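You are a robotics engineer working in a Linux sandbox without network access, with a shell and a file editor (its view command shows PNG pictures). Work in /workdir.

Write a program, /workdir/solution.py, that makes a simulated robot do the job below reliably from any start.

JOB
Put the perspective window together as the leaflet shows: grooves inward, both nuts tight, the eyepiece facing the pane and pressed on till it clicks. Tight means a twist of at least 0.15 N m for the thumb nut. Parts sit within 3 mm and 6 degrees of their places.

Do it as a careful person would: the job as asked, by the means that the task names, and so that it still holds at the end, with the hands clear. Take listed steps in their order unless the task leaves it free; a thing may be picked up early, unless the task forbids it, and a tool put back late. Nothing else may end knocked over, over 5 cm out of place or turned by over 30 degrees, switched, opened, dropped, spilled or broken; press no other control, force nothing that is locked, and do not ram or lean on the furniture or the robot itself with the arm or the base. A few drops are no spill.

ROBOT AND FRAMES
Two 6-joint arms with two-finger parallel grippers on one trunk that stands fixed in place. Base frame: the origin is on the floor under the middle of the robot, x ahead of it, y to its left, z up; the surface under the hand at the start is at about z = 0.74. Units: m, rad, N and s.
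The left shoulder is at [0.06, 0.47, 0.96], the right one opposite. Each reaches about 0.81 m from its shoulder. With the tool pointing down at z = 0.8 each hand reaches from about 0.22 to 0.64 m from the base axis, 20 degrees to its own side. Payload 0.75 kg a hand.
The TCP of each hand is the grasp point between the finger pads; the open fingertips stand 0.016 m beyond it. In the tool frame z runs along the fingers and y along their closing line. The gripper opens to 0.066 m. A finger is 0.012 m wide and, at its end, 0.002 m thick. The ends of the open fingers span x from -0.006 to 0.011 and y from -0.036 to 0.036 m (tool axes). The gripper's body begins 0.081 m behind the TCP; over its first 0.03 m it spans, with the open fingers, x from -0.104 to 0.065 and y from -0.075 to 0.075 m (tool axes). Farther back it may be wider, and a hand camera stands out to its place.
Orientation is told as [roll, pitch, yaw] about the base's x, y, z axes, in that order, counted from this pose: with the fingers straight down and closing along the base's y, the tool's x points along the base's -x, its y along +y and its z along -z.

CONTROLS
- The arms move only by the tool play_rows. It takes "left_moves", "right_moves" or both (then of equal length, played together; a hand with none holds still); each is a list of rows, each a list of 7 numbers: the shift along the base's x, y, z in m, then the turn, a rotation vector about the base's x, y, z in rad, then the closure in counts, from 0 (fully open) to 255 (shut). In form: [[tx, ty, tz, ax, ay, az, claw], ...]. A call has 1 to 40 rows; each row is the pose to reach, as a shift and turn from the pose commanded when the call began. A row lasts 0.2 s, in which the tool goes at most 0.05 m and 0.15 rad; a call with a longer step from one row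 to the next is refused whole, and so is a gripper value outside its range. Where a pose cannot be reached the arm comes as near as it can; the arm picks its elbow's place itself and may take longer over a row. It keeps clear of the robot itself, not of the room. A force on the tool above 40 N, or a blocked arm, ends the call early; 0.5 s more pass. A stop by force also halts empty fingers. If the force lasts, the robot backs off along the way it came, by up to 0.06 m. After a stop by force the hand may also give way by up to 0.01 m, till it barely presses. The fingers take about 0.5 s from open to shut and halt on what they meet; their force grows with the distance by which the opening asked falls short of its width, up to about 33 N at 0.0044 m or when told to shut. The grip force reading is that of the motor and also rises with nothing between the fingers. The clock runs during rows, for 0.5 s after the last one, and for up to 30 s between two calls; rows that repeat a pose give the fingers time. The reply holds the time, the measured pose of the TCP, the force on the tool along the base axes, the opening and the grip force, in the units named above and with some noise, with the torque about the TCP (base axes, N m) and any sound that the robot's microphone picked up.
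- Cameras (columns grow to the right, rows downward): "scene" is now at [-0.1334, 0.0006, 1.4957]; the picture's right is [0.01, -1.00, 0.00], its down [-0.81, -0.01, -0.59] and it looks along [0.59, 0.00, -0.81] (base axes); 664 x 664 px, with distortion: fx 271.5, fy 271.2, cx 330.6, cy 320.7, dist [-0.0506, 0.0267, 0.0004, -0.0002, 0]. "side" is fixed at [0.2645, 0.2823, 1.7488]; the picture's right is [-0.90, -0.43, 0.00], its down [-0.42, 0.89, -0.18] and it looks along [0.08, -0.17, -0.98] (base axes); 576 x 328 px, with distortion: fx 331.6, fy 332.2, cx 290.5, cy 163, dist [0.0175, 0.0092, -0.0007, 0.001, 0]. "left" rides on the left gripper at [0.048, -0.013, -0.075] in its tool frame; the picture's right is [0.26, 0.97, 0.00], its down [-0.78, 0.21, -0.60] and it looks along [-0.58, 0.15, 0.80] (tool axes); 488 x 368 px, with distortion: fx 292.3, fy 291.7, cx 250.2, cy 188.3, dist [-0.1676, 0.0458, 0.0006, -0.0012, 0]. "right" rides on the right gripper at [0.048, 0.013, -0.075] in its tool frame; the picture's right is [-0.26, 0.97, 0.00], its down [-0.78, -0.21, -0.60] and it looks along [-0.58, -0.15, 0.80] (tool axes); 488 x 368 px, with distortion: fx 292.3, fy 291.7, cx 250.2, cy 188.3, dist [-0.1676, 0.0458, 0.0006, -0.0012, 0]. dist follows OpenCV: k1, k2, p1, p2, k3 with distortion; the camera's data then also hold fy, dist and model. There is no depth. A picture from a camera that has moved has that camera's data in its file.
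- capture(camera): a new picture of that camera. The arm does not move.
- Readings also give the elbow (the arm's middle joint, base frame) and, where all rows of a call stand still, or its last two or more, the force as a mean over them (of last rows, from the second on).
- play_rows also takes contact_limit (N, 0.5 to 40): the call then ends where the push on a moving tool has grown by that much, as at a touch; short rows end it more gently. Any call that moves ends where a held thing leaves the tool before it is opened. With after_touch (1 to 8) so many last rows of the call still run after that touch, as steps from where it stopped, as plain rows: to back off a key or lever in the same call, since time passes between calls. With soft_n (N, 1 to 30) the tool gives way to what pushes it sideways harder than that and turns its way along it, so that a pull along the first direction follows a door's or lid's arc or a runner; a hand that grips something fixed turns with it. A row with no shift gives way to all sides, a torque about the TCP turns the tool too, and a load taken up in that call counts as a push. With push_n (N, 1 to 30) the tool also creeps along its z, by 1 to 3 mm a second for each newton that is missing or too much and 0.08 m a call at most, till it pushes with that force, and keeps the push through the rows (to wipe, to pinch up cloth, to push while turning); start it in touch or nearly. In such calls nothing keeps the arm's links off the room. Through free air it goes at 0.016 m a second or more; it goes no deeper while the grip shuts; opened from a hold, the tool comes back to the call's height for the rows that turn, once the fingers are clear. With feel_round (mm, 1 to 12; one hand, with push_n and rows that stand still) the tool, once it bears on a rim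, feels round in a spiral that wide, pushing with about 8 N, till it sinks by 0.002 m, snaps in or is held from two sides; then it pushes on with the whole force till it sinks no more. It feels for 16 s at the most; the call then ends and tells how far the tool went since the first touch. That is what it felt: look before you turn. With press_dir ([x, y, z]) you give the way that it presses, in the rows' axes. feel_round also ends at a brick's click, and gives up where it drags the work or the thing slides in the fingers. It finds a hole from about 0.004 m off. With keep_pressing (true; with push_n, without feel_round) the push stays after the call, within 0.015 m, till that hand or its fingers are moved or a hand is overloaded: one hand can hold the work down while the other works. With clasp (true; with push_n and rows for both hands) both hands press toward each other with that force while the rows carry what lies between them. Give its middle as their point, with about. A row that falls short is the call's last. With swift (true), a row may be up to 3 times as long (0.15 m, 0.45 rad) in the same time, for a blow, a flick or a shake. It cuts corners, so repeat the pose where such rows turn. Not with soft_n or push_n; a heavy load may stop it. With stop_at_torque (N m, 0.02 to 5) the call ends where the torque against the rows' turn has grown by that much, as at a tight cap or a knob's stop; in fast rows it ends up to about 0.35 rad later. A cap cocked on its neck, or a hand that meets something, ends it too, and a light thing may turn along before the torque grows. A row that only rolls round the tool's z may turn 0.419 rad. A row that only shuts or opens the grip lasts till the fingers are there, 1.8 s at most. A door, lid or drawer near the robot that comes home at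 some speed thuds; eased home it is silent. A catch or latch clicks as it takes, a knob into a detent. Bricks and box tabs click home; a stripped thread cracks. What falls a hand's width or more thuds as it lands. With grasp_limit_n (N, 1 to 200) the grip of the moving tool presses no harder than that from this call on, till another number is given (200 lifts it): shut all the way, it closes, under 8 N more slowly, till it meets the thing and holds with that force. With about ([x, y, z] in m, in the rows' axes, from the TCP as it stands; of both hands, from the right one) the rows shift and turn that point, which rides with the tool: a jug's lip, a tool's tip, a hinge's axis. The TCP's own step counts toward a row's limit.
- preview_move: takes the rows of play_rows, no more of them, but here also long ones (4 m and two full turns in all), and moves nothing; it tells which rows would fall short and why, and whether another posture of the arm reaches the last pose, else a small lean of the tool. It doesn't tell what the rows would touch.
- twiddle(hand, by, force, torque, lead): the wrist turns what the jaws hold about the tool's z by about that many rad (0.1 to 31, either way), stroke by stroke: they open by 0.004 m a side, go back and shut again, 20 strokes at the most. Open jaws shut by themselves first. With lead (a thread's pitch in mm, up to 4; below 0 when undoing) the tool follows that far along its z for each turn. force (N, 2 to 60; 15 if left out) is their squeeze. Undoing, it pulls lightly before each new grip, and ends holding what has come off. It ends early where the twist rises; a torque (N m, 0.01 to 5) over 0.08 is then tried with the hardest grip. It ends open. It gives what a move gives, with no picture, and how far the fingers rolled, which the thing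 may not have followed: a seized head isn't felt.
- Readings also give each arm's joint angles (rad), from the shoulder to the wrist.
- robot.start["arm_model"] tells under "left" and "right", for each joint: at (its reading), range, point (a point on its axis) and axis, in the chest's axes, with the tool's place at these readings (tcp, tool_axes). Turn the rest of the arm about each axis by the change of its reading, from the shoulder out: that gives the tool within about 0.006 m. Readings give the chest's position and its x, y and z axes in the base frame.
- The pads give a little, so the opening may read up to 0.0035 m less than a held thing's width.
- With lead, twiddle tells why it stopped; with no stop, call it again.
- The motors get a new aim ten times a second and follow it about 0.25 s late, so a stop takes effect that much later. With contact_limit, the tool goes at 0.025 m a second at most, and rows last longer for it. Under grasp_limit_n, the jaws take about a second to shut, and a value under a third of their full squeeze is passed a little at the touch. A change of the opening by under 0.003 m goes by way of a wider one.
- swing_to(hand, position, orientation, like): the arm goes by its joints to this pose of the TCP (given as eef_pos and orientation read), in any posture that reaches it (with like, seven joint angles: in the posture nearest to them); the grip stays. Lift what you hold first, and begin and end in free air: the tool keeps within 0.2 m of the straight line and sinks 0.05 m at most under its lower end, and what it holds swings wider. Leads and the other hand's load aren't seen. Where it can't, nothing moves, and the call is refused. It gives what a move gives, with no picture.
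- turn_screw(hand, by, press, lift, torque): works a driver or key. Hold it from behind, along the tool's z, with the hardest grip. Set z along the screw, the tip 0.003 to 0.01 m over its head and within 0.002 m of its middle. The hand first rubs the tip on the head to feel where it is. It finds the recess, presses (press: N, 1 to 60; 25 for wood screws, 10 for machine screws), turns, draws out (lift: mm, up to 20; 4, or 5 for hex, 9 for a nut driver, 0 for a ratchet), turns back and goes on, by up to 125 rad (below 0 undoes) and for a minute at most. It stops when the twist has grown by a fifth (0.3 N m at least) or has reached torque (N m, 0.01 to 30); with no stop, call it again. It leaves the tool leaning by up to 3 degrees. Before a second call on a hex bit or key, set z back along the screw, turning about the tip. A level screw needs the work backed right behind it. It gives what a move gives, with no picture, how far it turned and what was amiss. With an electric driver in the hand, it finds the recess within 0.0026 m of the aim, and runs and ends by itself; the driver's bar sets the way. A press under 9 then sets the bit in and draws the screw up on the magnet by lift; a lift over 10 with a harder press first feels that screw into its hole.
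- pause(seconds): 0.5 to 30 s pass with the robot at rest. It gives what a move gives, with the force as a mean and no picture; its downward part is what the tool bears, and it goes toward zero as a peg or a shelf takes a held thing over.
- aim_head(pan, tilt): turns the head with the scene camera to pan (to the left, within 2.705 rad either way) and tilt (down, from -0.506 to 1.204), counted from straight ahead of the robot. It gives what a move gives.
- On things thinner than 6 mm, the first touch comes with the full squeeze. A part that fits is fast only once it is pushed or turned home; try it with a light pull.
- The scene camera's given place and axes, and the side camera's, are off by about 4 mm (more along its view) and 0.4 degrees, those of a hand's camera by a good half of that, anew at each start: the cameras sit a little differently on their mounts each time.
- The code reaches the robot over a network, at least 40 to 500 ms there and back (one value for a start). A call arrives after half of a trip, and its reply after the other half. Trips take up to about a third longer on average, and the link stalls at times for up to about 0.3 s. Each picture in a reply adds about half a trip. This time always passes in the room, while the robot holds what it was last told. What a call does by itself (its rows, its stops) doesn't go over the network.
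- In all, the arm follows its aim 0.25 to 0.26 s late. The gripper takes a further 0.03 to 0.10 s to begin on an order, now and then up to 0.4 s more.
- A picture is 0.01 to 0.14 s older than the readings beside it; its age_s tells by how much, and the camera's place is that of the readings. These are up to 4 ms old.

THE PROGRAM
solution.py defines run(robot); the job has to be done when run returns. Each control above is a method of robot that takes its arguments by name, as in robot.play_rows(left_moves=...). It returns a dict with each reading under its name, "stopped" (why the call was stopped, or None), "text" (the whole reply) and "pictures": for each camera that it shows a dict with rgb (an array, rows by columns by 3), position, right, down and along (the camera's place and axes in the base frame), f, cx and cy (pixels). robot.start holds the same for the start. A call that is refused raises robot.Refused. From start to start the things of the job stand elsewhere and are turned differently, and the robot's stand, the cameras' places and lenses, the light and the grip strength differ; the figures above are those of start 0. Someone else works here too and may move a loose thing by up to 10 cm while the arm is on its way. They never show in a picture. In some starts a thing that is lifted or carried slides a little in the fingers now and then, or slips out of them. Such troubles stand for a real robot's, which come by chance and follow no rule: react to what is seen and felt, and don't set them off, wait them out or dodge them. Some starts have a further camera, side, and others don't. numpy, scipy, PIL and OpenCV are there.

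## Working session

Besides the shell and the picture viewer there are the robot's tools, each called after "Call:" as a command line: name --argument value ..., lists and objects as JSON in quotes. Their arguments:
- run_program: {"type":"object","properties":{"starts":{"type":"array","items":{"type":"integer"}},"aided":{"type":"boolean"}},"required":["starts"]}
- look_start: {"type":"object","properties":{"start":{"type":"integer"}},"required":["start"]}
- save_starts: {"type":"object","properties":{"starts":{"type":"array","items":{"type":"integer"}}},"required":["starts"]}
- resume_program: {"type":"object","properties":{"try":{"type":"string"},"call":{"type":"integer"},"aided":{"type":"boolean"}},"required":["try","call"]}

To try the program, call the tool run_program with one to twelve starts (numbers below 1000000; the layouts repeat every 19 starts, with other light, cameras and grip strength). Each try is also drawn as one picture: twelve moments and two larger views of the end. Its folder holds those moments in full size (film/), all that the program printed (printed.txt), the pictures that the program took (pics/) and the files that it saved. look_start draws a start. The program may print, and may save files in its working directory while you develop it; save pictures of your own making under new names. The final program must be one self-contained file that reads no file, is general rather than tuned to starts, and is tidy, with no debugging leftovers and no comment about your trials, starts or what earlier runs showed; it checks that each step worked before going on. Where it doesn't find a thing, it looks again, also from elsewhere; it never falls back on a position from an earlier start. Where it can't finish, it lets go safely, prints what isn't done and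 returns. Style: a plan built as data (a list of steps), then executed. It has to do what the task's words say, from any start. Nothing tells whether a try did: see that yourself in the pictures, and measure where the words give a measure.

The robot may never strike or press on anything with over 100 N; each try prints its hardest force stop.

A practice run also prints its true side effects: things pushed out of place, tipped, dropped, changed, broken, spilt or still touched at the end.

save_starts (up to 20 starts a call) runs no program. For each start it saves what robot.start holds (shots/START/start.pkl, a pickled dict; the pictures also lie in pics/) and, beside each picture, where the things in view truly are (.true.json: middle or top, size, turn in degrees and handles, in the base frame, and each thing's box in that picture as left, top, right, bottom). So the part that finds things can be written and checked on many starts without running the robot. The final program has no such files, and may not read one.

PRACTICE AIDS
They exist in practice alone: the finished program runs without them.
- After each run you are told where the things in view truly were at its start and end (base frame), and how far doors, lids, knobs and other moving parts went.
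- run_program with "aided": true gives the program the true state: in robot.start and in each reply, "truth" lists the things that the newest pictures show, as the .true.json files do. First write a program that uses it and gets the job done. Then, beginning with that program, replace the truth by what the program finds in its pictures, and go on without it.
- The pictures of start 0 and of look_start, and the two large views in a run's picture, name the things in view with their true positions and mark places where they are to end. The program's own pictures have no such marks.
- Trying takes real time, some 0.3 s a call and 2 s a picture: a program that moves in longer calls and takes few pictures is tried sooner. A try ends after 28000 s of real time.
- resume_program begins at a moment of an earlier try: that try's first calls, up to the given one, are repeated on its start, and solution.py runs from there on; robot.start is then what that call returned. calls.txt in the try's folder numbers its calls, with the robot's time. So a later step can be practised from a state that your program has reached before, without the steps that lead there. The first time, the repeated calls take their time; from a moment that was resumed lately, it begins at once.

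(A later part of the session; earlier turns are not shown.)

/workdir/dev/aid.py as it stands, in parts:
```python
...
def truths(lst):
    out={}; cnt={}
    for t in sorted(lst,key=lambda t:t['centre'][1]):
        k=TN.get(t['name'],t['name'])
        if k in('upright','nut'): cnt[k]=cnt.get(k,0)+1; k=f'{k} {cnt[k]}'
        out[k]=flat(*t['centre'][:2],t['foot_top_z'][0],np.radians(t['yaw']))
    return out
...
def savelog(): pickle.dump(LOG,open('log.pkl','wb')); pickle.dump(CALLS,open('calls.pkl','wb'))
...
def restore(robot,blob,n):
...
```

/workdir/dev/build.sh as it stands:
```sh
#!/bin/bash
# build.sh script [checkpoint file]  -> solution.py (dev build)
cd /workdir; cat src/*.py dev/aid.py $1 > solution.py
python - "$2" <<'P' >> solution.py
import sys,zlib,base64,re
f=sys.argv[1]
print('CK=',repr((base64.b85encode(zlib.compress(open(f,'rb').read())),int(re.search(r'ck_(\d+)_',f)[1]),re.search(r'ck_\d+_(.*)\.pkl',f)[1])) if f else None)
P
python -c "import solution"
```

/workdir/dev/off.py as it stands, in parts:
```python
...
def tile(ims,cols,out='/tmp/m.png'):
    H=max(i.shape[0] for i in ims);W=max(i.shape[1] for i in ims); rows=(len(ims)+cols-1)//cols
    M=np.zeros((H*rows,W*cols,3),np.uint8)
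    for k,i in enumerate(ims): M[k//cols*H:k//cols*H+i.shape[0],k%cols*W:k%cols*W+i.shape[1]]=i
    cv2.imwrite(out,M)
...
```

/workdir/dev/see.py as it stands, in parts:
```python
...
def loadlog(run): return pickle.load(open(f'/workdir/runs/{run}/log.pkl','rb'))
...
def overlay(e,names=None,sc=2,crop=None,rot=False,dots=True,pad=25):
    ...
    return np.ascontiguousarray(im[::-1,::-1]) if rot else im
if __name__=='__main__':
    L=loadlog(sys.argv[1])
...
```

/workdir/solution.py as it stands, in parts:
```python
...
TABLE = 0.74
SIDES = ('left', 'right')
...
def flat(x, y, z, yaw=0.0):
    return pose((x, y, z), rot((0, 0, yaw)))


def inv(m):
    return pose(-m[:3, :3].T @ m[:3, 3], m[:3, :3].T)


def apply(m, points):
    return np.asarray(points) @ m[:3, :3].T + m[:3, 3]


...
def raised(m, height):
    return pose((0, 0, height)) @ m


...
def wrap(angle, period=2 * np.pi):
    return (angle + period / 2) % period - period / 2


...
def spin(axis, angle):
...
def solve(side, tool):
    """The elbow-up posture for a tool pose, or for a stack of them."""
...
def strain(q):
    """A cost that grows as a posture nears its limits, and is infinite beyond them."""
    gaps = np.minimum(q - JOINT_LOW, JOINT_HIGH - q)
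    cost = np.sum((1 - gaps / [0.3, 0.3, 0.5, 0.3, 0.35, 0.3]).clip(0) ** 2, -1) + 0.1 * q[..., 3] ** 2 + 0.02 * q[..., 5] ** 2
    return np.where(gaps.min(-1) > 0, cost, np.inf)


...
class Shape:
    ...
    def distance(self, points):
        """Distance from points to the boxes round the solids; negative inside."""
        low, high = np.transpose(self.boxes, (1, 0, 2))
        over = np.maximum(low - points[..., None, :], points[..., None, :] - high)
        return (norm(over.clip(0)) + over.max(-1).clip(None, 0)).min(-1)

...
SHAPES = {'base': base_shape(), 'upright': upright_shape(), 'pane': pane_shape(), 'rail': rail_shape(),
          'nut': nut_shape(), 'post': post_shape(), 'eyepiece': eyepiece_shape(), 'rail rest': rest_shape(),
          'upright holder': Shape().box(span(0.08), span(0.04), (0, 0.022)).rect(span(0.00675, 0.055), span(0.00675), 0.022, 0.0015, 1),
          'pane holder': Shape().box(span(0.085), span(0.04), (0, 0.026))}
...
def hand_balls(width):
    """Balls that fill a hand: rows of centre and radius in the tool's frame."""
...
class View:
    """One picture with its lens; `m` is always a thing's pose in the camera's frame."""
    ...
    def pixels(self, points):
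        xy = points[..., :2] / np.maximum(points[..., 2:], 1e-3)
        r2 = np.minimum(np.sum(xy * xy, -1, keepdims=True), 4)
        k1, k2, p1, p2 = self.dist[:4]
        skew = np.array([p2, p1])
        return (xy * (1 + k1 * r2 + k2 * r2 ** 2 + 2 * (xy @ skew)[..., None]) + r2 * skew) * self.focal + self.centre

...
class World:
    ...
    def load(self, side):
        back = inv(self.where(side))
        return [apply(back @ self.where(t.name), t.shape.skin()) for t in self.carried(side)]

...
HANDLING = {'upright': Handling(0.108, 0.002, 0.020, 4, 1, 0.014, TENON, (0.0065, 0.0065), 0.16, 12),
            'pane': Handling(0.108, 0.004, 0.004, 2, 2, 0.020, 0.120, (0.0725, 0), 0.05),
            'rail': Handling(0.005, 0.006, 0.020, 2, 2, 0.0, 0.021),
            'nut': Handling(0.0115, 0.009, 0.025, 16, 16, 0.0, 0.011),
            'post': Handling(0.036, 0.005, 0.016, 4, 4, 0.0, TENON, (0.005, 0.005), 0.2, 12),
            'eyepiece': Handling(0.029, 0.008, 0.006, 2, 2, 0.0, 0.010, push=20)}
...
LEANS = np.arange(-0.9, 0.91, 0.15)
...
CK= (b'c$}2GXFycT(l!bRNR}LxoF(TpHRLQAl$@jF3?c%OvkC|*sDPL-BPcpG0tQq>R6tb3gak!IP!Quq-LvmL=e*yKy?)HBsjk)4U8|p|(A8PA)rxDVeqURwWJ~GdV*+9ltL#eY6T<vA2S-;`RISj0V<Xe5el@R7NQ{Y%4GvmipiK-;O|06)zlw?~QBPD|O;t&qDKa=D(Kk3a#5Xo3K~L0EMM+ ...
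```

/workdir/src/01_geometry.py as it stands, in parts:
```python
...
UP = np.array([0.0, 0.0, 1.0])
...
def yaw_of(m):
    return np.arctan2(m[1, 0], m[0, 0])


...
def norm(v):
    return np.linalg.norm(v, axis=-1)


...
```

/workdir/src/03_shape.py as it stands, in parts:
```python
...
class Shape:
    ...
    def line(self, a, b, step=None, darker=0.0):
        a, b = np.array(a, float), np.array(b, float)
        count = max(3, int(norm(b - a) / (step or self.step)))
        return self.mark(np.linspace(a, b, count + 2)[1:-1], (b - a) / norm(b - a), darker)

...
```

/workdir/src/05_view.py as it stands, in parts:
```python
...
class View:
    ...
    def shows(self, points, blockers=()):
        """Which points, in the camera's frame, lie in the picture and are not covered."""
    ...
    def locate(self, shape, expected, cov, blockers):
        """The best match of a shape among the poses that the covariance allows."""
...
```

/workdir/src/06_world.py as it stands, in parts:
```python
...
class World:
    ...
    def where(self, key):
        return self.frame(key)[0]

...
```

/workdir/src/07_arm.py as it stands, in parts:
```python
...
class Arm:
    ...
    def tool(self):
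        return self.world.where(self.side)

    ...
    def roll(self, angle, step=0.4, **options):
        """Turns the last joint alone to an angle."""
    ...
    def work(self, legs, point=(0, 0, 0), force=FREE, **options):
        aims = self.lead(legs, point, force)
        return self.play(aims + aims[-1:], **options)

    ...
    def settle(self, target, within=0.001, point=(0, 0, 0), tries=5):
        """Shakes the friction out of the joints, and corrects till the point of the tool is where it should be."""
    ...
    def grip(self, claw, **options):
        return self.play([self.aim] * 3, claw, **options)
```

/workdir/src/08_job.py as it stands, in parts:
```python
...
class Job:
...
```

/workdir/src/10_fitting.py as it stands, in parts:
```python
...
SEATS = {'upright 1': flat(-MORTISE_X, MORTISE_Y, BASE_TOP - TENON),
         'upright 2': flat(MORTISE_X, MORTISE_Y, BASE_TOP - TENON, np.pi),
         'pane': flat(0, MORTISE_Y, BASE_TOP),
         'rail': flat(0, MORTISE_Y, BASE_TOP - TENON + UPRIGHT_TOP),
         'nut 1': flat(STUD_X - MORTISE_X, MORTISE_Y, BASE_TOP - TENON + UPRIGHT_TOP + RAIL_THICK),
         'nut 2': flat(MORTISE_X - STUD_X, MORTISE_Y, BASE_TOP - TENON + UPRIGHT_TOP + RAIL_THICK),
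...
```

Call:
resume_program --try "020_start6" --call 139 --aided true

```text
start 6: the program ran to its end; ended at 468 s after 73 calls; force stops 0; side effects: none; picture: runs/024_start6/film.png
truly, at the start (base frame, m): window base middle [0.4, -0.013, 0.751], turned 96.0 degrees; grooved upright middle [0.426, 0.348, 0.825], turned -173.0 degrees; grooved upright middle [0.432, 0.293, 0.825], turned -173.0 degrees; grid pane middle [0.447, -0.311, 0.805], turned -101.0 degrees; top rail middle [0.304, -0.343, 0.759], turned -113.0 degrees; sight post middle [0.627, 0.153, 0.769], turned -174.0 degrees; thumb nut middle [0.495, 0.161, 0.747], turned 35.0 degrees; thumb nut middle [0.27, 0.072, 0.747], turned 73.0 degrees; eyepiece middle [0.549, -0.05, 0.76], turned 53.0 degrees; pane holder middle [0.447, -0.311, 0.753], turned -101.0 degrees; upright holder middle [0.432, 0.293, 0.751], turned -83.0 degrees; rail rest middle [0.304, -0.343, 0.747], turned -113.0 degrees; leaflet middle [0.732, -0.103, 0.873], turned -99.0 degrees
truly, at the end (base frame, m): window base middle [0.398, -0.01, 0.751], turned 94.0 degrees; grooved upright middle [0.345, 0.062, 0.825], turned -86.0 degrees; grooved upright middle [0.355, -0.089, 0.825], turned 94.0 degrees; grid pane middle [0.35, -0.014, 0.821], turned -86.0 degrees; top rail middle [0.349, -0.014, 0.887], turned -86.0 degrees; sight post middle [0.45, -0.007, 0.777], turned 94.0 degrees; thumb nut middle [0.495, 0.161, 0.747], turned 35.0 degrees; thumb nut middle [0.27, 0.072, 0.747], turned 73.0 degrees; eyepiece middle [0.45, -0.007, 0.816], turned 94.0 degrees; upright holder middle [0.432, 0.293, 0.751], turned -83.0 degrees; leaflet middle [0.732, -0.103, 0.873], turned -99.0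 degrees; pane holder middle [0.446, -0.311, 0.753], turned -102.0 degrees; rail rest middle [0.304, -0.343, 0.747], turned -113.0 degrees
0.4, 4.3, 4.5]
    post at [-0.2  0.7  4.7] [-4.9 -9.1 -7.8] [3.4, -3.3, 4.3]
    post at [0.  0.5 0.6] [-4.9 -5.  -9.9] [0.4, -0.9, 7.7]
    post at [ 0.6 -0.1  0.1] [-25.3 -14.7 -25.7] [-2.3, 0.7, 18.9]
    post at [0.1 0.3 0.4] [1.  1.  0.3] [-2.0, 2.5, 5.4]
post:0.75/1 base:0.84/0 [ 0.1 -0.1 -0. ]
true [0.4 0.8 0.  0.  0.  0. ]
== checkpoint eyepiece call 171 t 391.0
eyepiece right 0.29 [ 0.4  0.  -0.9]
width 5.6 eyepiece:0.56/1 [-0.4 -0.4  0.   2.2 -1.7 -0.5]
eyepiece:0.63/2 base:0.92/8 [ 0.5 -0.1 23.1]
eyepiece:0.61/1 base:0.87/1 [-0.2  0.2 23.4] [0.2 0.1 0.2 3.2 8.5 5.7]
eyepiece:0.61/1 base:0.89/1 [-0.4  0.  12.3] [ 0.7  0.1  0.7  3.3 16.1  5.5]
eyepiece:0.65/1 base:0.84/2 [ 0.7 -0.2 13.2] [0.2 0.1 0.2 2.8 7.7 5. ]
== checkpoint eyelined call 192 t 442.4
    eyepiece at [-1.5  1.   3. ] [5.1 6.9 0.9] [0.3, 0.5, 3.3]
    eyepiece at [-2.3  0.6  1.1] [-3.2  5.5  4.3] [10.7, 10.0, -1.3]
2 ['t: 447.7'] ['stopped', 'text', 't', 'chest position', 'chest axes', 'head pan, tilt', 'truth', 'pictures'] [-1.6  1.   1.   0.  -0.  17.5]
    eyepiece at [-2.4  0.8  0.1] [-7.8  2.9  6.3] [1.3, 2.0, -1.0]
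4 ['t: 449.6', 'heard: snap'] ['stopped', 'text', 't', 'chest position', 'chest axes', 'head pan, tilt', 'heard', 'truth', 'pictures'] [-0.5  1.9  0.   0.  -0.  17.5]
    eyepiece at [-4.   1.2 -0. ] [-9.2 10.9  8.5] [-2.0, -0.7, 4.8]
7 ['t: 451.5'] ['stopped', 'text', 't', 'chest position', 'chest axes', 'head pan, tilt', 'truth', 'pictures'] [-0.5  1.9  0.   0.  -0.  17.5]
    eyepiece at [-4.2  1.1 -0.2] [-18.3  11.5  18.3] [6.6, 9.6, 11.7]
10 ['t: 453.6'] ['stopped', 'text', 't', 'chest position', 'chest axes', 'head pan, tilt', 'truth', 'pictures'] [-0.5  1.9  0.   0.  -0.  17.5]
    eyepiece at [-4.8  1.3 -0.3] [-17.9  22.2  20.2] [-1.2, 1.1, 18.3]
14 ['t: 455.5'] ['stopped', 'text', 't', 'chest position', 'chest axes', 'head pan, tilt', 'truth', 'pictures'] [-1.5  2.   0.   0.  -0.  17.5]
    eyepiece at [-5.7  0.7 -0.3] [-35.9  32.6  33.1] [7.1, 10.6, 22.3]
18 ['t: 457.4'] ['stopped', 'text', 't', 'chest position', 'chest axes', 'head pan, tilt', 'truth', 'pictures'] [-1.5  2.   0.   0.  -0.  34.9]
    eyepiece at [-6.6  0.7 -0.4] [-48.8  46.5  46.6] [-3.5, 1.1, 29.5]
22 ['t: 459.4'] ['stopped', 'text', 't', 'chest position', 'chest axes', 'head pan, tilt', 'truth', 'pictures'] [-2.5  2.1 -1.   0.  -0.  52.4]
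    eyepiece at [-7.  -1.2 -0.4] [ 0.9 -3.2 -3.3] [7.5, 5.0, 7.1]
eyepiece:0.57/1 base:0.88/0 [-0.1 -0.2  0.9]
true [-0.6 -0.1  0.  -0.  -0.   0. ]
```

```bash
cd /workdir && python dev/see.py 024_start6 | cut -c1-150; python - <<'E'
from dev.see import *
L=loadlog('024_start6'); ims=[]
for i,e in enumerate(L):
    if 'eyepiece' in e['res'] and e['res']['eyepiece']['count']>25 and e['cam']!='scene':
        im=overlay(e,sc=4,crop='eyepiece',rot=True,dots=False,pad=14); im=cv2.resize(im,None,fx=300/max(im.shape[:2]),fy=300/max(im.shape[:2]))
        im=(255*(im/255.)**.6).astype(np.uint8); cv2.putText(im,str(i),(3,14),0,.5,(0,255,255),1); ims.append(im)
tile(ims[:15],5)
E
```

```text
0 331.1 left post:0.72/1
1 335.7 left post:0.71/1
2 347.1 left post:0.59/1
3 353.7 left base:0.90/0 post:0.66/3 eyepiece:0.80/1
4 359.9 right base:0.85/1 upright holder:0.96/0 rail:0.90/2 upright 1:0.75/3 upright 2:0.46/1 pane:0.55/5 post:0.69/2 nut 1:0.36/0 nut 2:0.78/0
5 370.6 left base:0.91/1 pane holder:0.90/0 post:0.68/0 eyepiece:0.79/0
6 370.6 right base:0.83/0 upright holder:0.96/0 rail:0.90/0 upright 1:0.78/0 upright 2:0.42/0 pane:0.56/0 post:0.71/0 nut 1:0.46/1
7 391.0 right base:0.84/0 upright holder:0.97/0 rail:0.91/3 upright 1:0.78/2 upright 2:0.46/1 pane:0.55/2 post:0.75/1 nut 1:0.42/2
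8 398.8 right base:0.69/2 upright holder:0.95/0 post:0.85/0 eyepiece:0.77/1 nut 2:0.69/0
9 407.1 right base:0.93/2 eyepiece:0.60/2
10 420.8 right base:0.59/0 eyepiece:0.56/1 nut 2:0.61/0
11 425.7 right base:0.92/8 upright 2:0.54/8 pane:0.71/11 post:0.73/1 eyepiece:0.63/2 nut 1:0.34/1
12 434.2 left base:0.87/1 rail:0.85/3 rail rest:0.83/1 upright 1:0.42/1 pane:0.61/5 post:0.63/0 eyepiece:0.61/1
13 442.4 left base:0.89/1 rail:0.85/1 rail rest:0.80/0 upright 1:0.41/1 pane:0.63/1 post:0.56/1 eyepiece:0.61/1
14 442.4 right base:0.84/2 upright 2:0.58/0 pane:0.73/1 post:0.62/0 eyepiece:0.65/1 nut 1:0.43/2
15 465.9 left base:0.88/0 pane holder:0.93/0 rail:0.89/1 rail rest:0.77/1 upright 1:0.45/2 pane:0.61/1 post:0.52/0 eyepiece:0.57/1
```

View /tmp/m.png

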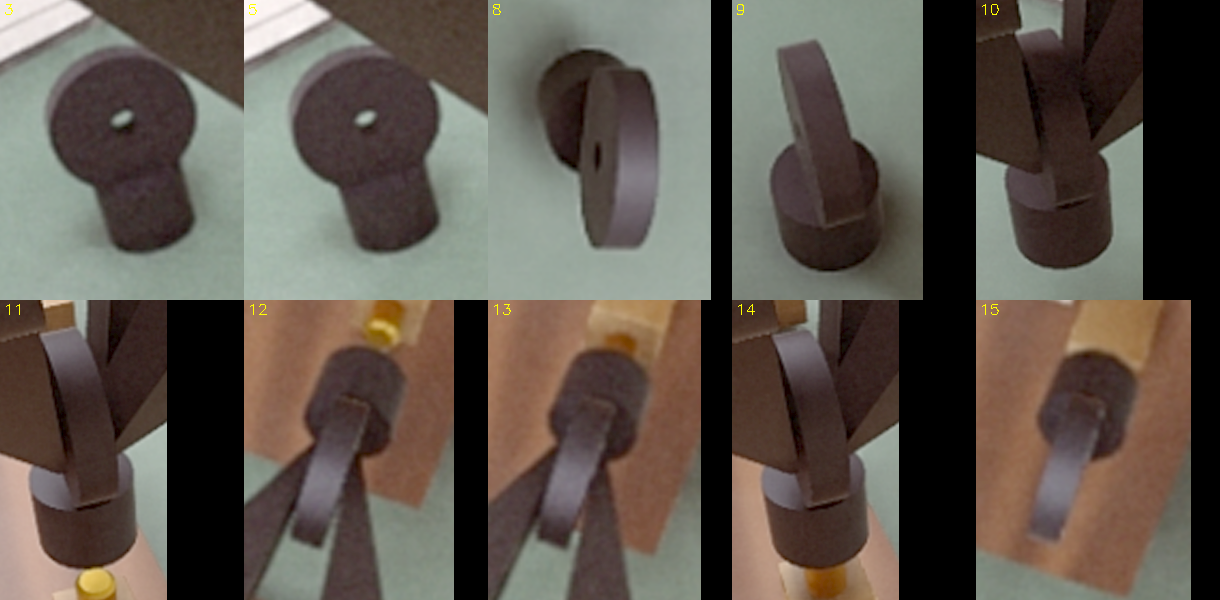

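```bash
cd /workdir && cat > dev/x14.py <<'E'
def tru(job):
    t=truths(job.robot.capture(camera='scene')['truth']); n=max((m for k,m in t.items() if k.startswith('nut')),key=lambda m:m[2,3])
    u=min((m for k,m in t.items() if k.startswith('upright ') and 'holder' not in k),key=lambda m:norm(m[:2,3]-n[:2,3]))
    return 'nut',n[:3,3]*1000,round(np.degrees(yaw_of(n))),'up',round(np.degrees(yaw_of(u))),'base',round(np.degrees(yaw_of(t['base'])))
def run(robot):
  try:
    job=restore(robot,*CK[:2]); w=job.world; name='nut 2'; side='left'; arm=job.arms[side]
    fr=w.where('base')@SEATS[name]; z=lambda:(arm.tool[:3,3]-fr[:3,3])*1000
    g=arm.tool.copy(); g[:3,3]=fr[:3,3]+.0205*UP; arm.settle(g); print(z(),*tru(job))
    arm.roll(-2.0)
    for k in range(3): r=arm.roll(arm.aim[5]+.06,.02); print('free fwd',r['left_torque'][2])
    arm.grip(255,grasp_limit_n=200); arm.work([(arm.tool,-15*UP,5)]); print(z(),job.reply['left_force'],job.reply['left_torque'],job.reply['left_gripper_force'])
    q0=w.readings[side][5]
    r=arm.roll(arm.aim[5]+.95,.025,stop_at_torque=.25); print('turned',np.degrees(w.readings[side][5]-q0),z(),r['left_torque'],*tru(job))
    arm.work([(arm.tool,-15*UP,5)])
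    for k in range(14):
        r=arm.roll(arm.aim[5]-.06,.02); lag=arm.aim[5]-w.readings[side][5]
        print(k,z(),'q6',round(np.degrees(w.readings[side][5]-q0),1),'lag',round(lag*1000),'Tz',r['left_torque'][2],*(tru(job) if k%2 else ()))
  finally: savelog()
E
dev/build.sh dev/x14.py runs/023_start6/ck_222_down.pkl
```

```text
(no output)
```

Call:
resume_program --try "023_start6" --call 222 --aided true

```text
start 6: the program ran to its end; ended at 556 s after 37 calls; force stops 0; side effects: pw nut0 is still touched; picture: runs/025_start6/film.png
truly, at the start (base frame, m): window base middle [0.4, -0.013, 0.751], turned 96.0 degrees; grooved upright middle [0.426, 0.348, 0.825], turned -173.0 degrees; grooved upright middle [0.432, 0.293, 0.825], turned -173.0 degrees; grid pane middle [0.447, -0.311, 0.805], turned -101.0 degrees; top rail middle [0.304, -0.343, 0.759], turned -113.0 degrees; sight post middle [0.627, 0.153, 0.769], turned -174.0 degrees; thumb nut middle [0.495, 0.161, 0.747], turned 35.0 degrees; thumb nut middle [0.27, 0.072, 0.747], turned 73.0 degrees; eyepiece middle [0.549, -0.05, 0.76], turned 53.0 degrees; pane holder middle [0.447, -0.311, 0.753], turned -101.0 degrees; upright holder middle [0.432, 0.293, 0.751], turned -83.0 degrees; rail rest middle [0.304, -0.343, 0.747], turned -113.0 degrees; leaflet middle [0.732, -0.103, 0.873], turned -99.0 degrees
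truly, at the end (base frame, m): window base middle [0.399, -0.008, 0.751], turned 93.0 degrees; grooved upright middle [0.347, 0.066, 0.826], turned -89.0 degrees; grooved upright middle [0.356, -0.086, 0.826], turned 93.0 degrees; grid pane middle [0.351, -0.011, 0.822], turned -86.0 degrees; top rail middle [0.352, -0.01, 0.888], turned -86.0 degrees; sight post middle [0.627, 0.153, 0.769], turned -174.0 degrees; thumb nut middle [0.346, 0.07, 0.899], turned -124.0 degrees; thumb nut middle [0.27, 0.072, 0.747], turned 73.0 degrees; eyepiece middle [0.549, -0.05, 0.76], turned 53.0 degrees; upright holder middle [0.432, 0.293, 0.751], turned -83.0 degrees; leaflet middle [0.732, -0.103, 0.873], turned -99.0 degrees; pane holder middle [0.446, -0.311, 0.753], turned -102.0 degrees; rail rest middle [0.304, -0.343, 0.747], turned -113.0 degrees
[ 1.2 -0.  22.3] nut [347.  68. 892.] -153 up -90 base 93
free fwd 0.13
free fwd 0.1
free fwd 0.11
[ 0.4  0.7 22.2] [-2.5, 2.5, 15.5] [0.0, -0.09, 0.17] 32.7
   [528.0] play_rows {'stop_at_torque': 0.25} stopped: stopped in row 31 (left hand): the torque grew by the amount asked; the commanded pose is now the measured one | 
turned 41.14153481334869 [-2.8  1.  20.1] [-0.16, -0.05, 0.04] nut [350.  68. 892.] -169 up -91 base 93
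0 [-3.5  0.9 20.1] q6 38.2 lag -11 Tz -0.23
1 [-3.9  0.7 19.8] q6 35.4 lag -24 Tz -0.47 nut [349.  69. 892.] -165 up -89 base 93
2 [-4.4  0.2 19.7] q6 31.6 lag -17 Tz -0.39
3 [-4.7  0.1 19.8] q6 28.4 lag -22 Tz -0.36 nut [348.  68. 892.] -158 up -89 base 93
4 [-5.  -0.2 19.8] q6 24.9 lag -19 Tz -0.35
5 [-5.  -0.9 19.5] q6 21.0 lag -12 Tz -0.28 nut [347.  69. 892.] -151 up -89 base 93
6 [-4.8 -1.4 19.5] q6 17.8 lag -16 Tz -0.27
7 [-4.9 -1.6 19.8] q6 14.4 lag -17 Tz -0.24 nut [347.  69. 892.] -145 up -89 base 93
8 [-4.8 -1.8 19.8] q6 10.5 lag -8 Tz -0.21
9 [-4.7 -1.9 19.8] q6 7.3 lag -13 Tz -0.17 nut [347.  69. 892.] -138 up -89 base 93
10 [-4.6 -1.9 19.8] q6 3.6 lag -8 Tz -0.13
11 [-4.5 -1.9 19.8] q6 0.2 lag -9 Tz -0.2 nut [346.  69. 892.] -131 up -89 base 93
12 [-4.2 -2.3 19.7] q6 -3.3 lag -8 Tz -0.19
13 [-4.1 -2.3 19.7] q6 -6.8 lag -6 Tz -0.16 nut [346.  70. 892.] -124 up -89 base 93
```

```bash
cd /workdir && cat > dev/plan0.py <<'E'
import pickle,json,time,sys,glob
from solution import *
def truth(st): return truths(json.load(open(f'/workdir/shots/{st}/pics/000_scene.true.json'))['things'])
def flats(x,y,z,yaw):
    x,y,yaw=np.broadcast_arrays(x,y,yaw); m=np.zeros(x.shape+(4,4)); m[...,:3,:3]=spin(2,yaw); m[...,0,3]=x; m[...,1,3]=y; m[...,2,3]=z; m[...,3,3]=1; return m
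def hand_gaps(tools,width,obstacles):
    balls=hand_balls(width)
    c=balls[:,:3]@tools[...,:3,:3].swapaxes(-1,-2)+tools[...,None,:3,3]
    g=c[...,2]-TABLE
    for sh,m in obstacles: g=np.minimum(g,sh.distance(apply(inv(m),c)))
    return (g-balls[:,3]).min(-1)
def kind(n): return n.rstrip(' 12')
def give_cost(name,bases,side):
    how=HANDLING[kind(name)]; holds=how.holds([0.] if kind(name)=='nut' else LEANS)
    if kind(name)=='nut': holds=holds[::4]
    turns=np.array([SEATS[name]@flat(0,0,0,2*np.pi*k/how.turns) for k in range(1 if kind(name)=='nut' else how.turns)])
    T=turns[:,None]@holds; home=flat(0,0,TABLE)
    before=[(SHAPES['base'],home)]+[(SHAPES[kind(n)],home@SEATS[n]) for n in list(SEATS)[:list(SEATS).index(name)]]
    ok=hand_gaps(home@T,how.width+.024,before)>-.001
    c=np.full((len(bases),)+ok.shape,np.inf)
    c[:,ok]=np.max([strain(solve(side,raised(bases,h)[:,None]@T[ok])) for h in (0,how.entry+.02)],0)
    return c.min(1)+1.5*(1+holds[:,2,2]),holds,ok
if __name__=='__main__':
    for n in SEATS: print(n,give_cost(n,flats(np.array([.4]),0,TABLE,0),'left')[2].astype(int)[0].reshape(-1,13 if kind(n)!='nut' else 4).tolist())
    X,Y,A=np.meshgrid(np.arange(.33,.56,.02),np.arange(-.2,.21,.025),np.radians(np.arange(0,360,15)),indexing='ij')
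    B=flats(X.ravel(),Y.ravel(),TABLE,A.ravel()); t=time.time()
    G={(n,s):give_cost(n,B,s) for n in SEATS for s in SIDES}; print(time.time()-t)
    pickle.dump((X,Y,A,G),open('/tmp/G.pkl','wb'))
    for st in range(19):
        tr=truth(st); tot=0; parts={}
        for n in SEATS:
            best=[]
            for s in SIDES:
                c,holds,_=G[n,s]
                if kind(n) in('nut','post','eyepiece'): best.append(c.min(1)); continue
                how=HANDLING[kind(n)]
                take=np.max([strain(solve(s,raised(tr[n],h)@holds)) for h in (0,.06)],0)
                take[hand_gaps(tr[n]@holds,how.width+.024,[(SHAPES[kind(k)],m) for k,m in tr.items() if k!=n and k!='leaflet'])<-.001]=np.inf
                best.append((c+.5*take).min(1))
            parts[n]=np.min(best,0); tot=tot+parts[n]
        b=tr['base']; d=norm(B[:,:2,3]-b[:2,3]); da=abs(wrap(A.ravel()-yaw_of(b)))
        near=np.argmin(d+.1*da); i=np.argmin(tot+10*d+1.0*da); j=np.argmin(tot)
        print(st,'at',b[:2,3]*1000,round(np.degrees(yaw_of(b))),'cost %.1f'%tot[near],'-> ',B[i,:2,3]*1000,round(np.degrees(wrap(A.ravel()[i]))),'%.1f'%tot[i],np.array([parts[n][i] for n in SEATS]),'best',B[j,:2,3]*1000,round(np.degrees(wrap(A.ravel()[j]))),'%.1f'%tot[j])
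E
python dev/plan0.py
```

```text
upright 1 [[1, 1, 1, 1, 1, 1, 1, 1, 1, 1, 1, 1, 1], [1, 1, 1, 1, 1, 1, 1, 1, 1, 1, 1, 1, 1], [1, 1, 1, 1, 1, 1, 1, 1, 1, 1, 1, 1, 1], [1, 1, 1, 1, 1, 1, 1, 1, 1, 1, 1, 1, 1]]
upright 2 [[0, 0, 0, 1, 1, 1, 1, 1, 1, 1, 1, 1, 1], [1, 1, 1, 1, 1, 1, 1, 1, 1, 1, 1, 1, 1], [1, 1, 1, 1, 1, 1, 1, 1, 1, 1, 1, 1, 1], [1, 1, 1, 1, 1, 1, 1, 1, 1, 1, 1, 1, 1]]
pane [[0, 1, 1, 1, 1, 1, 1, 1, 1, 1, 1, 1, 0], [0, 1, 1, 1, 1, 1, 1, 1, 1, 1, 1, 1, 0]]
rail [[1, 1, 1, 1, 1, 1, 1, 1, 1, 1, 1, 1, 1], [1, 1, 1, 1, 1, 1, 1, 1, 1, 1, 1, 1, 1]]
nut 1 [[1, 1, 1, 1]]
nut 2 [[1, 1, 1, 1]]
post [[1, 1, 1, 1, 1, 1, 1, 1, 1, 1, 1, 1, 1], [0, 0, 0, 0, 0, 0, 0, 1, 1, 1, 1, 1, 1], [1, 1, 1, 1, 1, 1, 1, 1, 1, 1, 1, 1, 1], [1, 1, 1, 1, 1, 1, 1, 1, 1, 1, 0, 0, 0]]
eyepiece [[1, 1, 1, 1, 1, 1, 1, 1, 1, 1, 1, 1, 1], [1, 1, 1, 1, 1, 1, 1, 1, 1, 1, 1, 1, 1]]
16.300371408462524
0 at [512.  25.] 81 cost inf ->  [410.  -0.] 75 0.5 [0.1 0.  0.1 0.1 0.  0.  0.1 0.1] best [330. -25.] 45 0.1
1 at [484. -31.] 68 cost 3.0 ->  [430. -25.] 60 0.6 [0.1 0.  0.1 0.2 0.  0.  0.1 0. ] best [330. -50.] 45 0.2
2 at [525. -36.] -21 cost inf ->  [410. -25.] 45 0.3 [0.  0.  0.1 0.  0.  0.1 0.  0. ] best [330. -25.] 45 0.1
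3 at [444.  99.] -83 cost inf ->  [350.  50.] -105 0.5 [0.  0.1 0.2 0.1 0.  0.  0.  0. ] best [330.  -0.] 60 0.3
4 at [521. -43.] 123 cost inf ->  [390.  -0.] 120 0.4 [0.2 0.1 0.1 0.  0.  0.  0.  0. ] best [330. -25.] 45 0.1
5 at [459. 129.] -16 cost inf ->  [410.  25.] 30 0.8 [0.  0.  0.3 0.3 0.  0.  0.1 0. ] best [330. -25.] 45 0.1
6 at [400. -13.] 96 cost 0.5 ->  [390. -25.] 90 0.5 [0.2 0.  0.  0.1 0.  0.  0.1 0.1] best [330. -50.] 45 0.1
7 at [447.  43.] 48 cost 1.3 ->  [410.  -0.] 45 0.4 [0.  0.  0.2 0.1 0.  0.  0.  0. ] best [330. -25.] 45 0.1
8 at [488.   1.] -170 cost inf ->  [330.  -0.] -180 0.4 [0.2 0.1 0.  0.  0.1 0.  0.  0. ] best [330. -25.] 45 0.1
9 at [489. -27.] -79 cost inf ->  [330. -25.] -75 0.6 [0.  0.3 0.1 0.1 0.  0.  0.  0. ] best [330. -25.] 45 0.1
10 at [499. -76.] -89 cost inf ->  [330.  -0.] -90 0.6 [0.  0.3 0.1 0.1 0.  0.  0.  0. ] best [330. -25.] 45 0.1
11 at [446. -16.] -179 cost inf ->  [350. -25.] -180 0.6 [0.4 0.1 0.  0.  0.  0.  0.  0. ] best [330. -50.] 45 0.1
12 at [526. -10.] -179 cost inf ->  [330.  -0.] -180 0.6 [0.4 0.1 0.  0.  0.1 0.  0.  0. ] best [330. -25.] 45 0.1
13 at [515. -78.] -90 cost inf ->  [330.  -0.] -90 0.5 [0.  0.2 0.1 0.1 0.  0.  0.  0. ] best [330. -25.] 45 0.1
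14 at [466. -87.] 68 cost inf ->  [430. -25.] 60 0.5 [0.2 0.  0.1 0.1 0.  0.  0.1 0. ] best [330. -50.] 45 0.1
15 at [485. -69.] 36 cost inf ->  [410. -25.] 45 0.4 [0.1 0.  0.1 0.1 0.  0.1 0.  0. ] best [330. -25.] 45 0.1
16 at [466. 118.] -97 cost inf ->  [350.  50.] -105 0.6 [0.  0.1 0.2 0.2 0.  0.  0.  0. ] best [330. -25.] 45 0.1
17 at [ 491. -102.] -78 cost inf ->  [330. -25.] -75 0.5 [0.  0.2 0.1 0.1 0.  0.  0.  0. ] best [330. -50.] 45 0.2
18 at [523. -36.] 79 cost inf ->  [430. -25.] 60 0.5 [0.1 0.  0.1 0.1 0.  0.  0.1 0. ] best [330. -25.] 45 0.1
```

```bash
cd /workdir && cat > dev/det0.py <<'E'
import pickle,json,sys,time
from solution import *
from dev.off import tile
def load(st,cam='scene'):
    s=pickle.load(open(f'/workdir/shots/{st}/start.pkl','rb'))
    return s,View(cam,s['pictures'][cam]),truths(json.load(open(f'/workdir/shots/{st}/pics/000_scene.true.json'))['things'])
def crop(v,W=460):
    uv=v.pixels(apply(inv(v.given),[(x,y,z) for x in(.2,.72) for y in(-.6,.6) for z in(.74,.8)])); a=uv.min(0).clip(0).astype(int); b=uv.max(0).astype(int)
    im=v.rgb[a[1]:b[1],a[0]:b[0],::-1]; return cv2.resize(im,None,fx=W/im.shape[1],fy=W/im.shape[1],interpolation=cv2.INTER_CUBIC)
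if __name__=='__main__':
    ims=[]
    for st in range(19):
        im=crop(load(st)[1],490).copy(); cv2.putText(im,str(st),(3,14),0,.5,(0,255,255),1); ims.append(im)
    tile(ims,4)
E
python dev/det0.py
```

```text
(no output)
```

View /tmp/m.png

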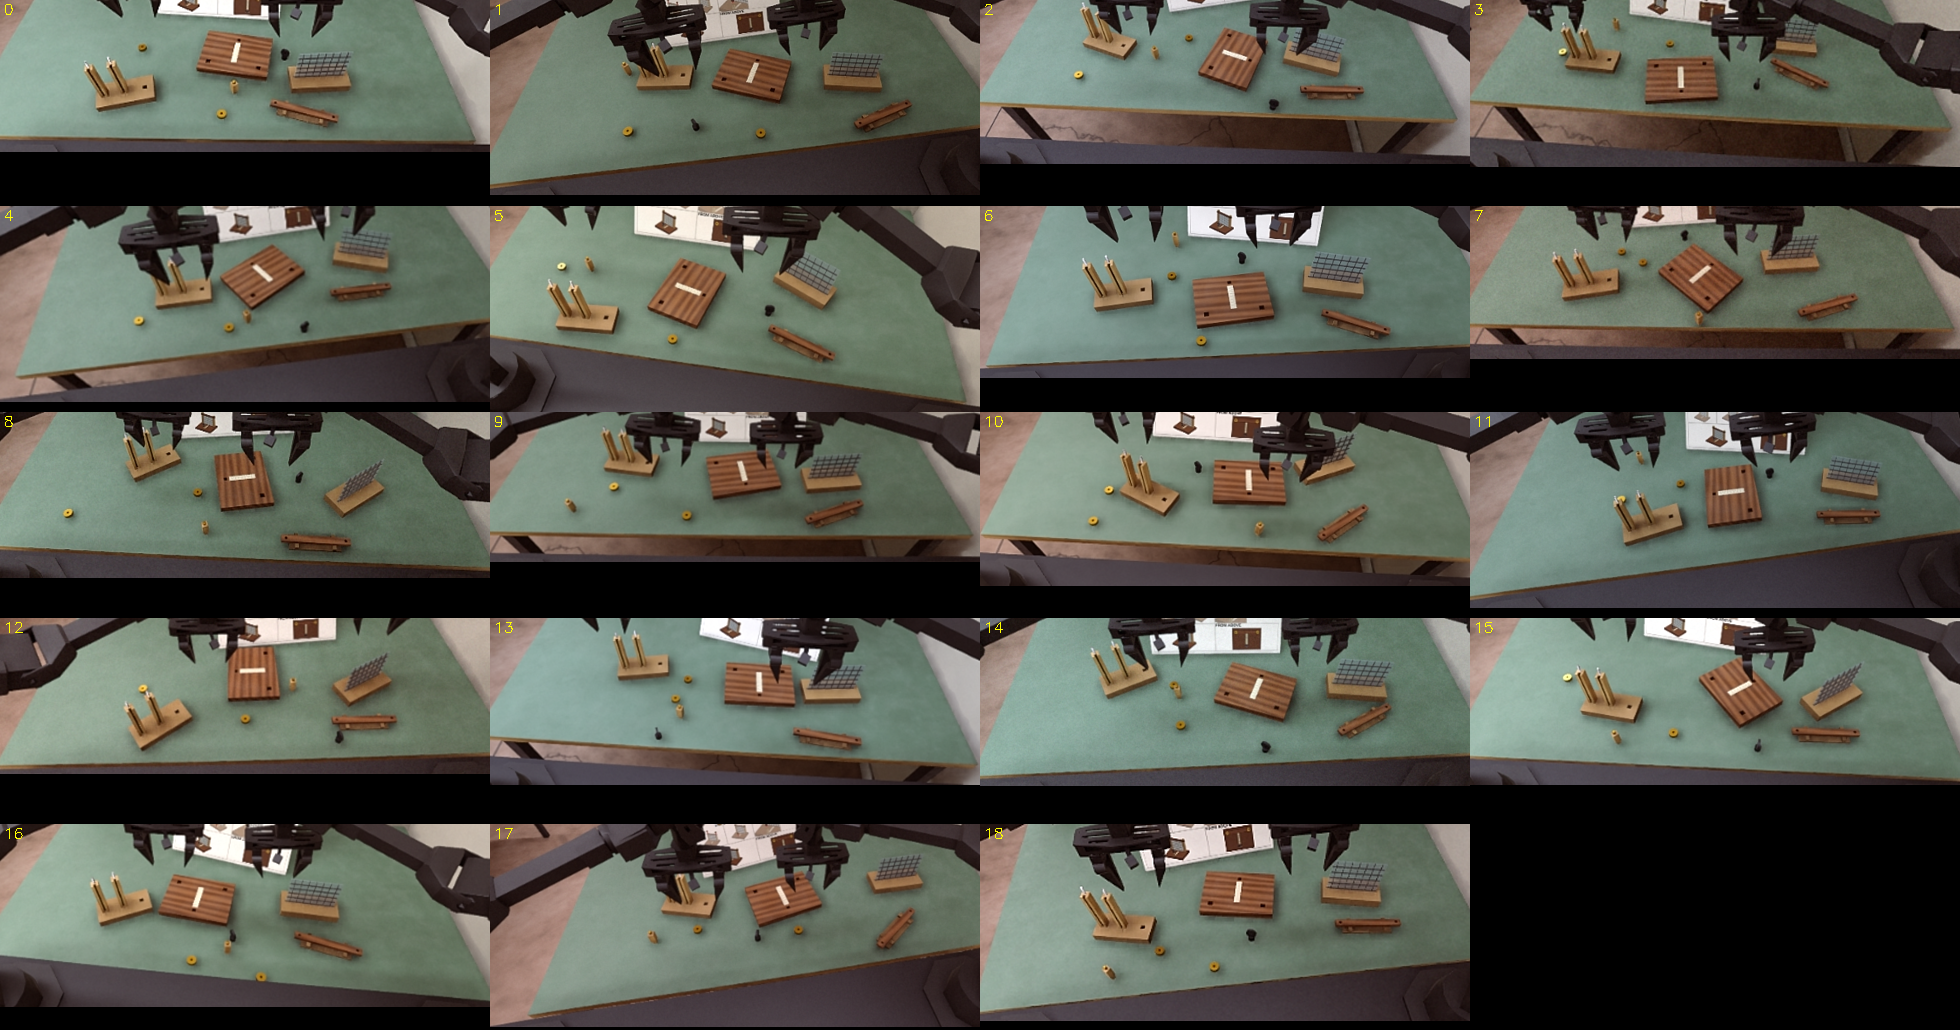

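```bash
cd /workdir && cat > dev/det1.py <<'E'
from dev.det0 import *
pts={'base':[(x,y,.022) for x in(-.05,-.03,.03,.05) for y in(-.04,-.02,0,.02)],'rail':[(x,0,.01) for x in(-.04,-.02,0,.02,.04)],
'upright holder':[(x,y,.022) for x in(.025,.03) for y in(-.02,0,.02)],'pane holder':[(x,y,.026) for x in(-.04,0,.04) for y in(-.028,.028)],
'upright 1':[(0,0,z) for z in(.05,.08,.11)],'nut 1':[(.006,0,.012),(-.006,0,.012),(0,.006,.012),(0,-.006,.012)],'nut 2':[(.006,0,.012),(-.006,0,.012),(0,.006,.012),(0,-.006,.012)],'post':[(0,0,z) for z in(.025,.035)],'eyepiece':[(0,0,.012),(0,0,.018)],'pane':[(x,0,z) for x in(-.05,-.01,.03) for z in(.07,.09)]}
col={'base':(0,0,255),'rail':(0,0,160),'upright holder':(0,160,255),'pane holder':(0,160,255),'upright 1':(255,0,255),'nut 1':(0,255,255),'nut 2':(0,255,255),'post':(255,255,255),'eyepiece':(255,100,0),'pane':(255,255,0)}
P=np.zeros((2,2,450,600,3),np.uint8)
for st in range(19):
  for ci,cam in ((0,'scene'),(1,'left'),(1,'right')):
    s,v,tr=load(st,cam); L=np.log(cv2.GaussianBlur(v.rgb.astype(np.float32),(0,0),.6)+8); F=np.dstack([L[...,0]-L[...,1],L[...,2]-L[...,1],L.mean(2)])
    g=np.array([(x,y,.74) for x in np.arange(.34,.62,.01) for y in np.arange(-.4,.4,.01)]); pc=apply(inv(v.given),g); uv=v.pixels(pc[v.shows(pc)]).round().astype(int); f=F[uv[:,1],uv[:,0]]
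    f=f[f[:,0]<-.08]
    if len(f)<30: continue
    t=np.median(f,0)
    if cam!='left' or st<6: print(st,cam,(t*100).round(),((np.percentile(f,[3,97],axis=0)-t)*100).round().T.ravel()) if st<8 else 0
    def dot(f,c):
        for a in f-t:
            cv2.circle(P[ci,0],(int(100+a[0]*400),int(100-a[1]*230)),1,c,-1); cv2.circle(P[ci,1],(int(100+a[0]*400),int(120-a[2]*170)),1,c,-1)
    dot(f[::20],(0,255,0))
    if cam!='scene':
        job=Job.__new__(Job)
    for n,p in pts.items():
        if n not in tr: continue
        m=inv(v.given)@tr[n]
        if cam!='scene':
            r=v.locate(SHAPES[n.rstrip(' 12')],m,np.diag(np.square([.012,.012,.008,.02,.02,.03])),[])
            if not r or r['fit']<.6: continue
            m=r['pose']
        pc=apply(m,p); uv=v.pixels(pc[v.shows(pc)]).round().astype(int); dot(F[uv[:,1],uv[:,0]],col[n])
for p in P.reshape(4,450,600,3):
    for k in range(-1,7): cv2.line(p,(100+80*k,0),(100+80*k,8),(255,255,255))
tile(list(P.reshape(4,450,600,3)),2)
E
python dev/det1.py
```

```text
0 scene [-16. -12. 489.] [ -2.   6.  -4.   3. -36.  14.]
0 left [-20.  -8. 496.] [ -2.   6.  -4.   2. -43.   8.]
0 right [-13. -13. 484.] [ -2.   4.  -3.   3. -30.  20.]
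1 scene [-13. -17. 465.] [ -2.   4.  -4.   5. -25.  21.]
1 left [-12. -14. 493.] [ -2.   2.  -6.   2. -27.  12.]
1 right [-15. -12. 484.] [ -2.   3.  -4.   3. -32.  12.]
2 scene [-17.  -7. 487.] [ -2.   7.  -4.   3. -36.  16.]
2 left [-16. -10. 498.] [ -2.   2.  -2.   2. -31.  10.]
2 right [-20.  -7. 483.] [ -2.   8.  -3.   8. -35.  17.]
3 scene [-15. -15. 469.] [ -2.   5.  -4.   4. -23.  18.]
3 left [-14. -12. 509.] [ -1.   3.  -3.   2. -34.  10.]
3 right [-18. -13. 477.] [ -2.   4.  -3.   2. -26.   9.]
4 scene [-15. -12. 478.] [ -2.   6.  -4.   4. -31.  25.]
4 left [-15. -11. 486.] [ -2.   3.  -5.   2. -34.  18.]
4 right [-17. -13. 477.] [ -2.   5.  -3.   4. -34.  17.]
5 scene [-14. -15. 484.] [ -2.   3.  -4.   2. -23.  14.]
5 left [-16. -11. 496.] [ -2.   3.  -3.   2. -34.   7.]
5 right [-17. -13. 480.] [ -2.   5.  -3.   4. -29.  11.]
6 scene [-18.  -7. 486.] [ -2.   8.  -5.   8. -39.  14.]
6 right [-13. -12. 469.] [ -2.   4.  -4.   3. -26.  13.]
7 scene [-10. -15. 475.] [ -2.   2.  -4.   3. -14.  14.]
7 right [-17.  -9. 497.] [ -2.   7.  -3.   6. -29.  10.]
```

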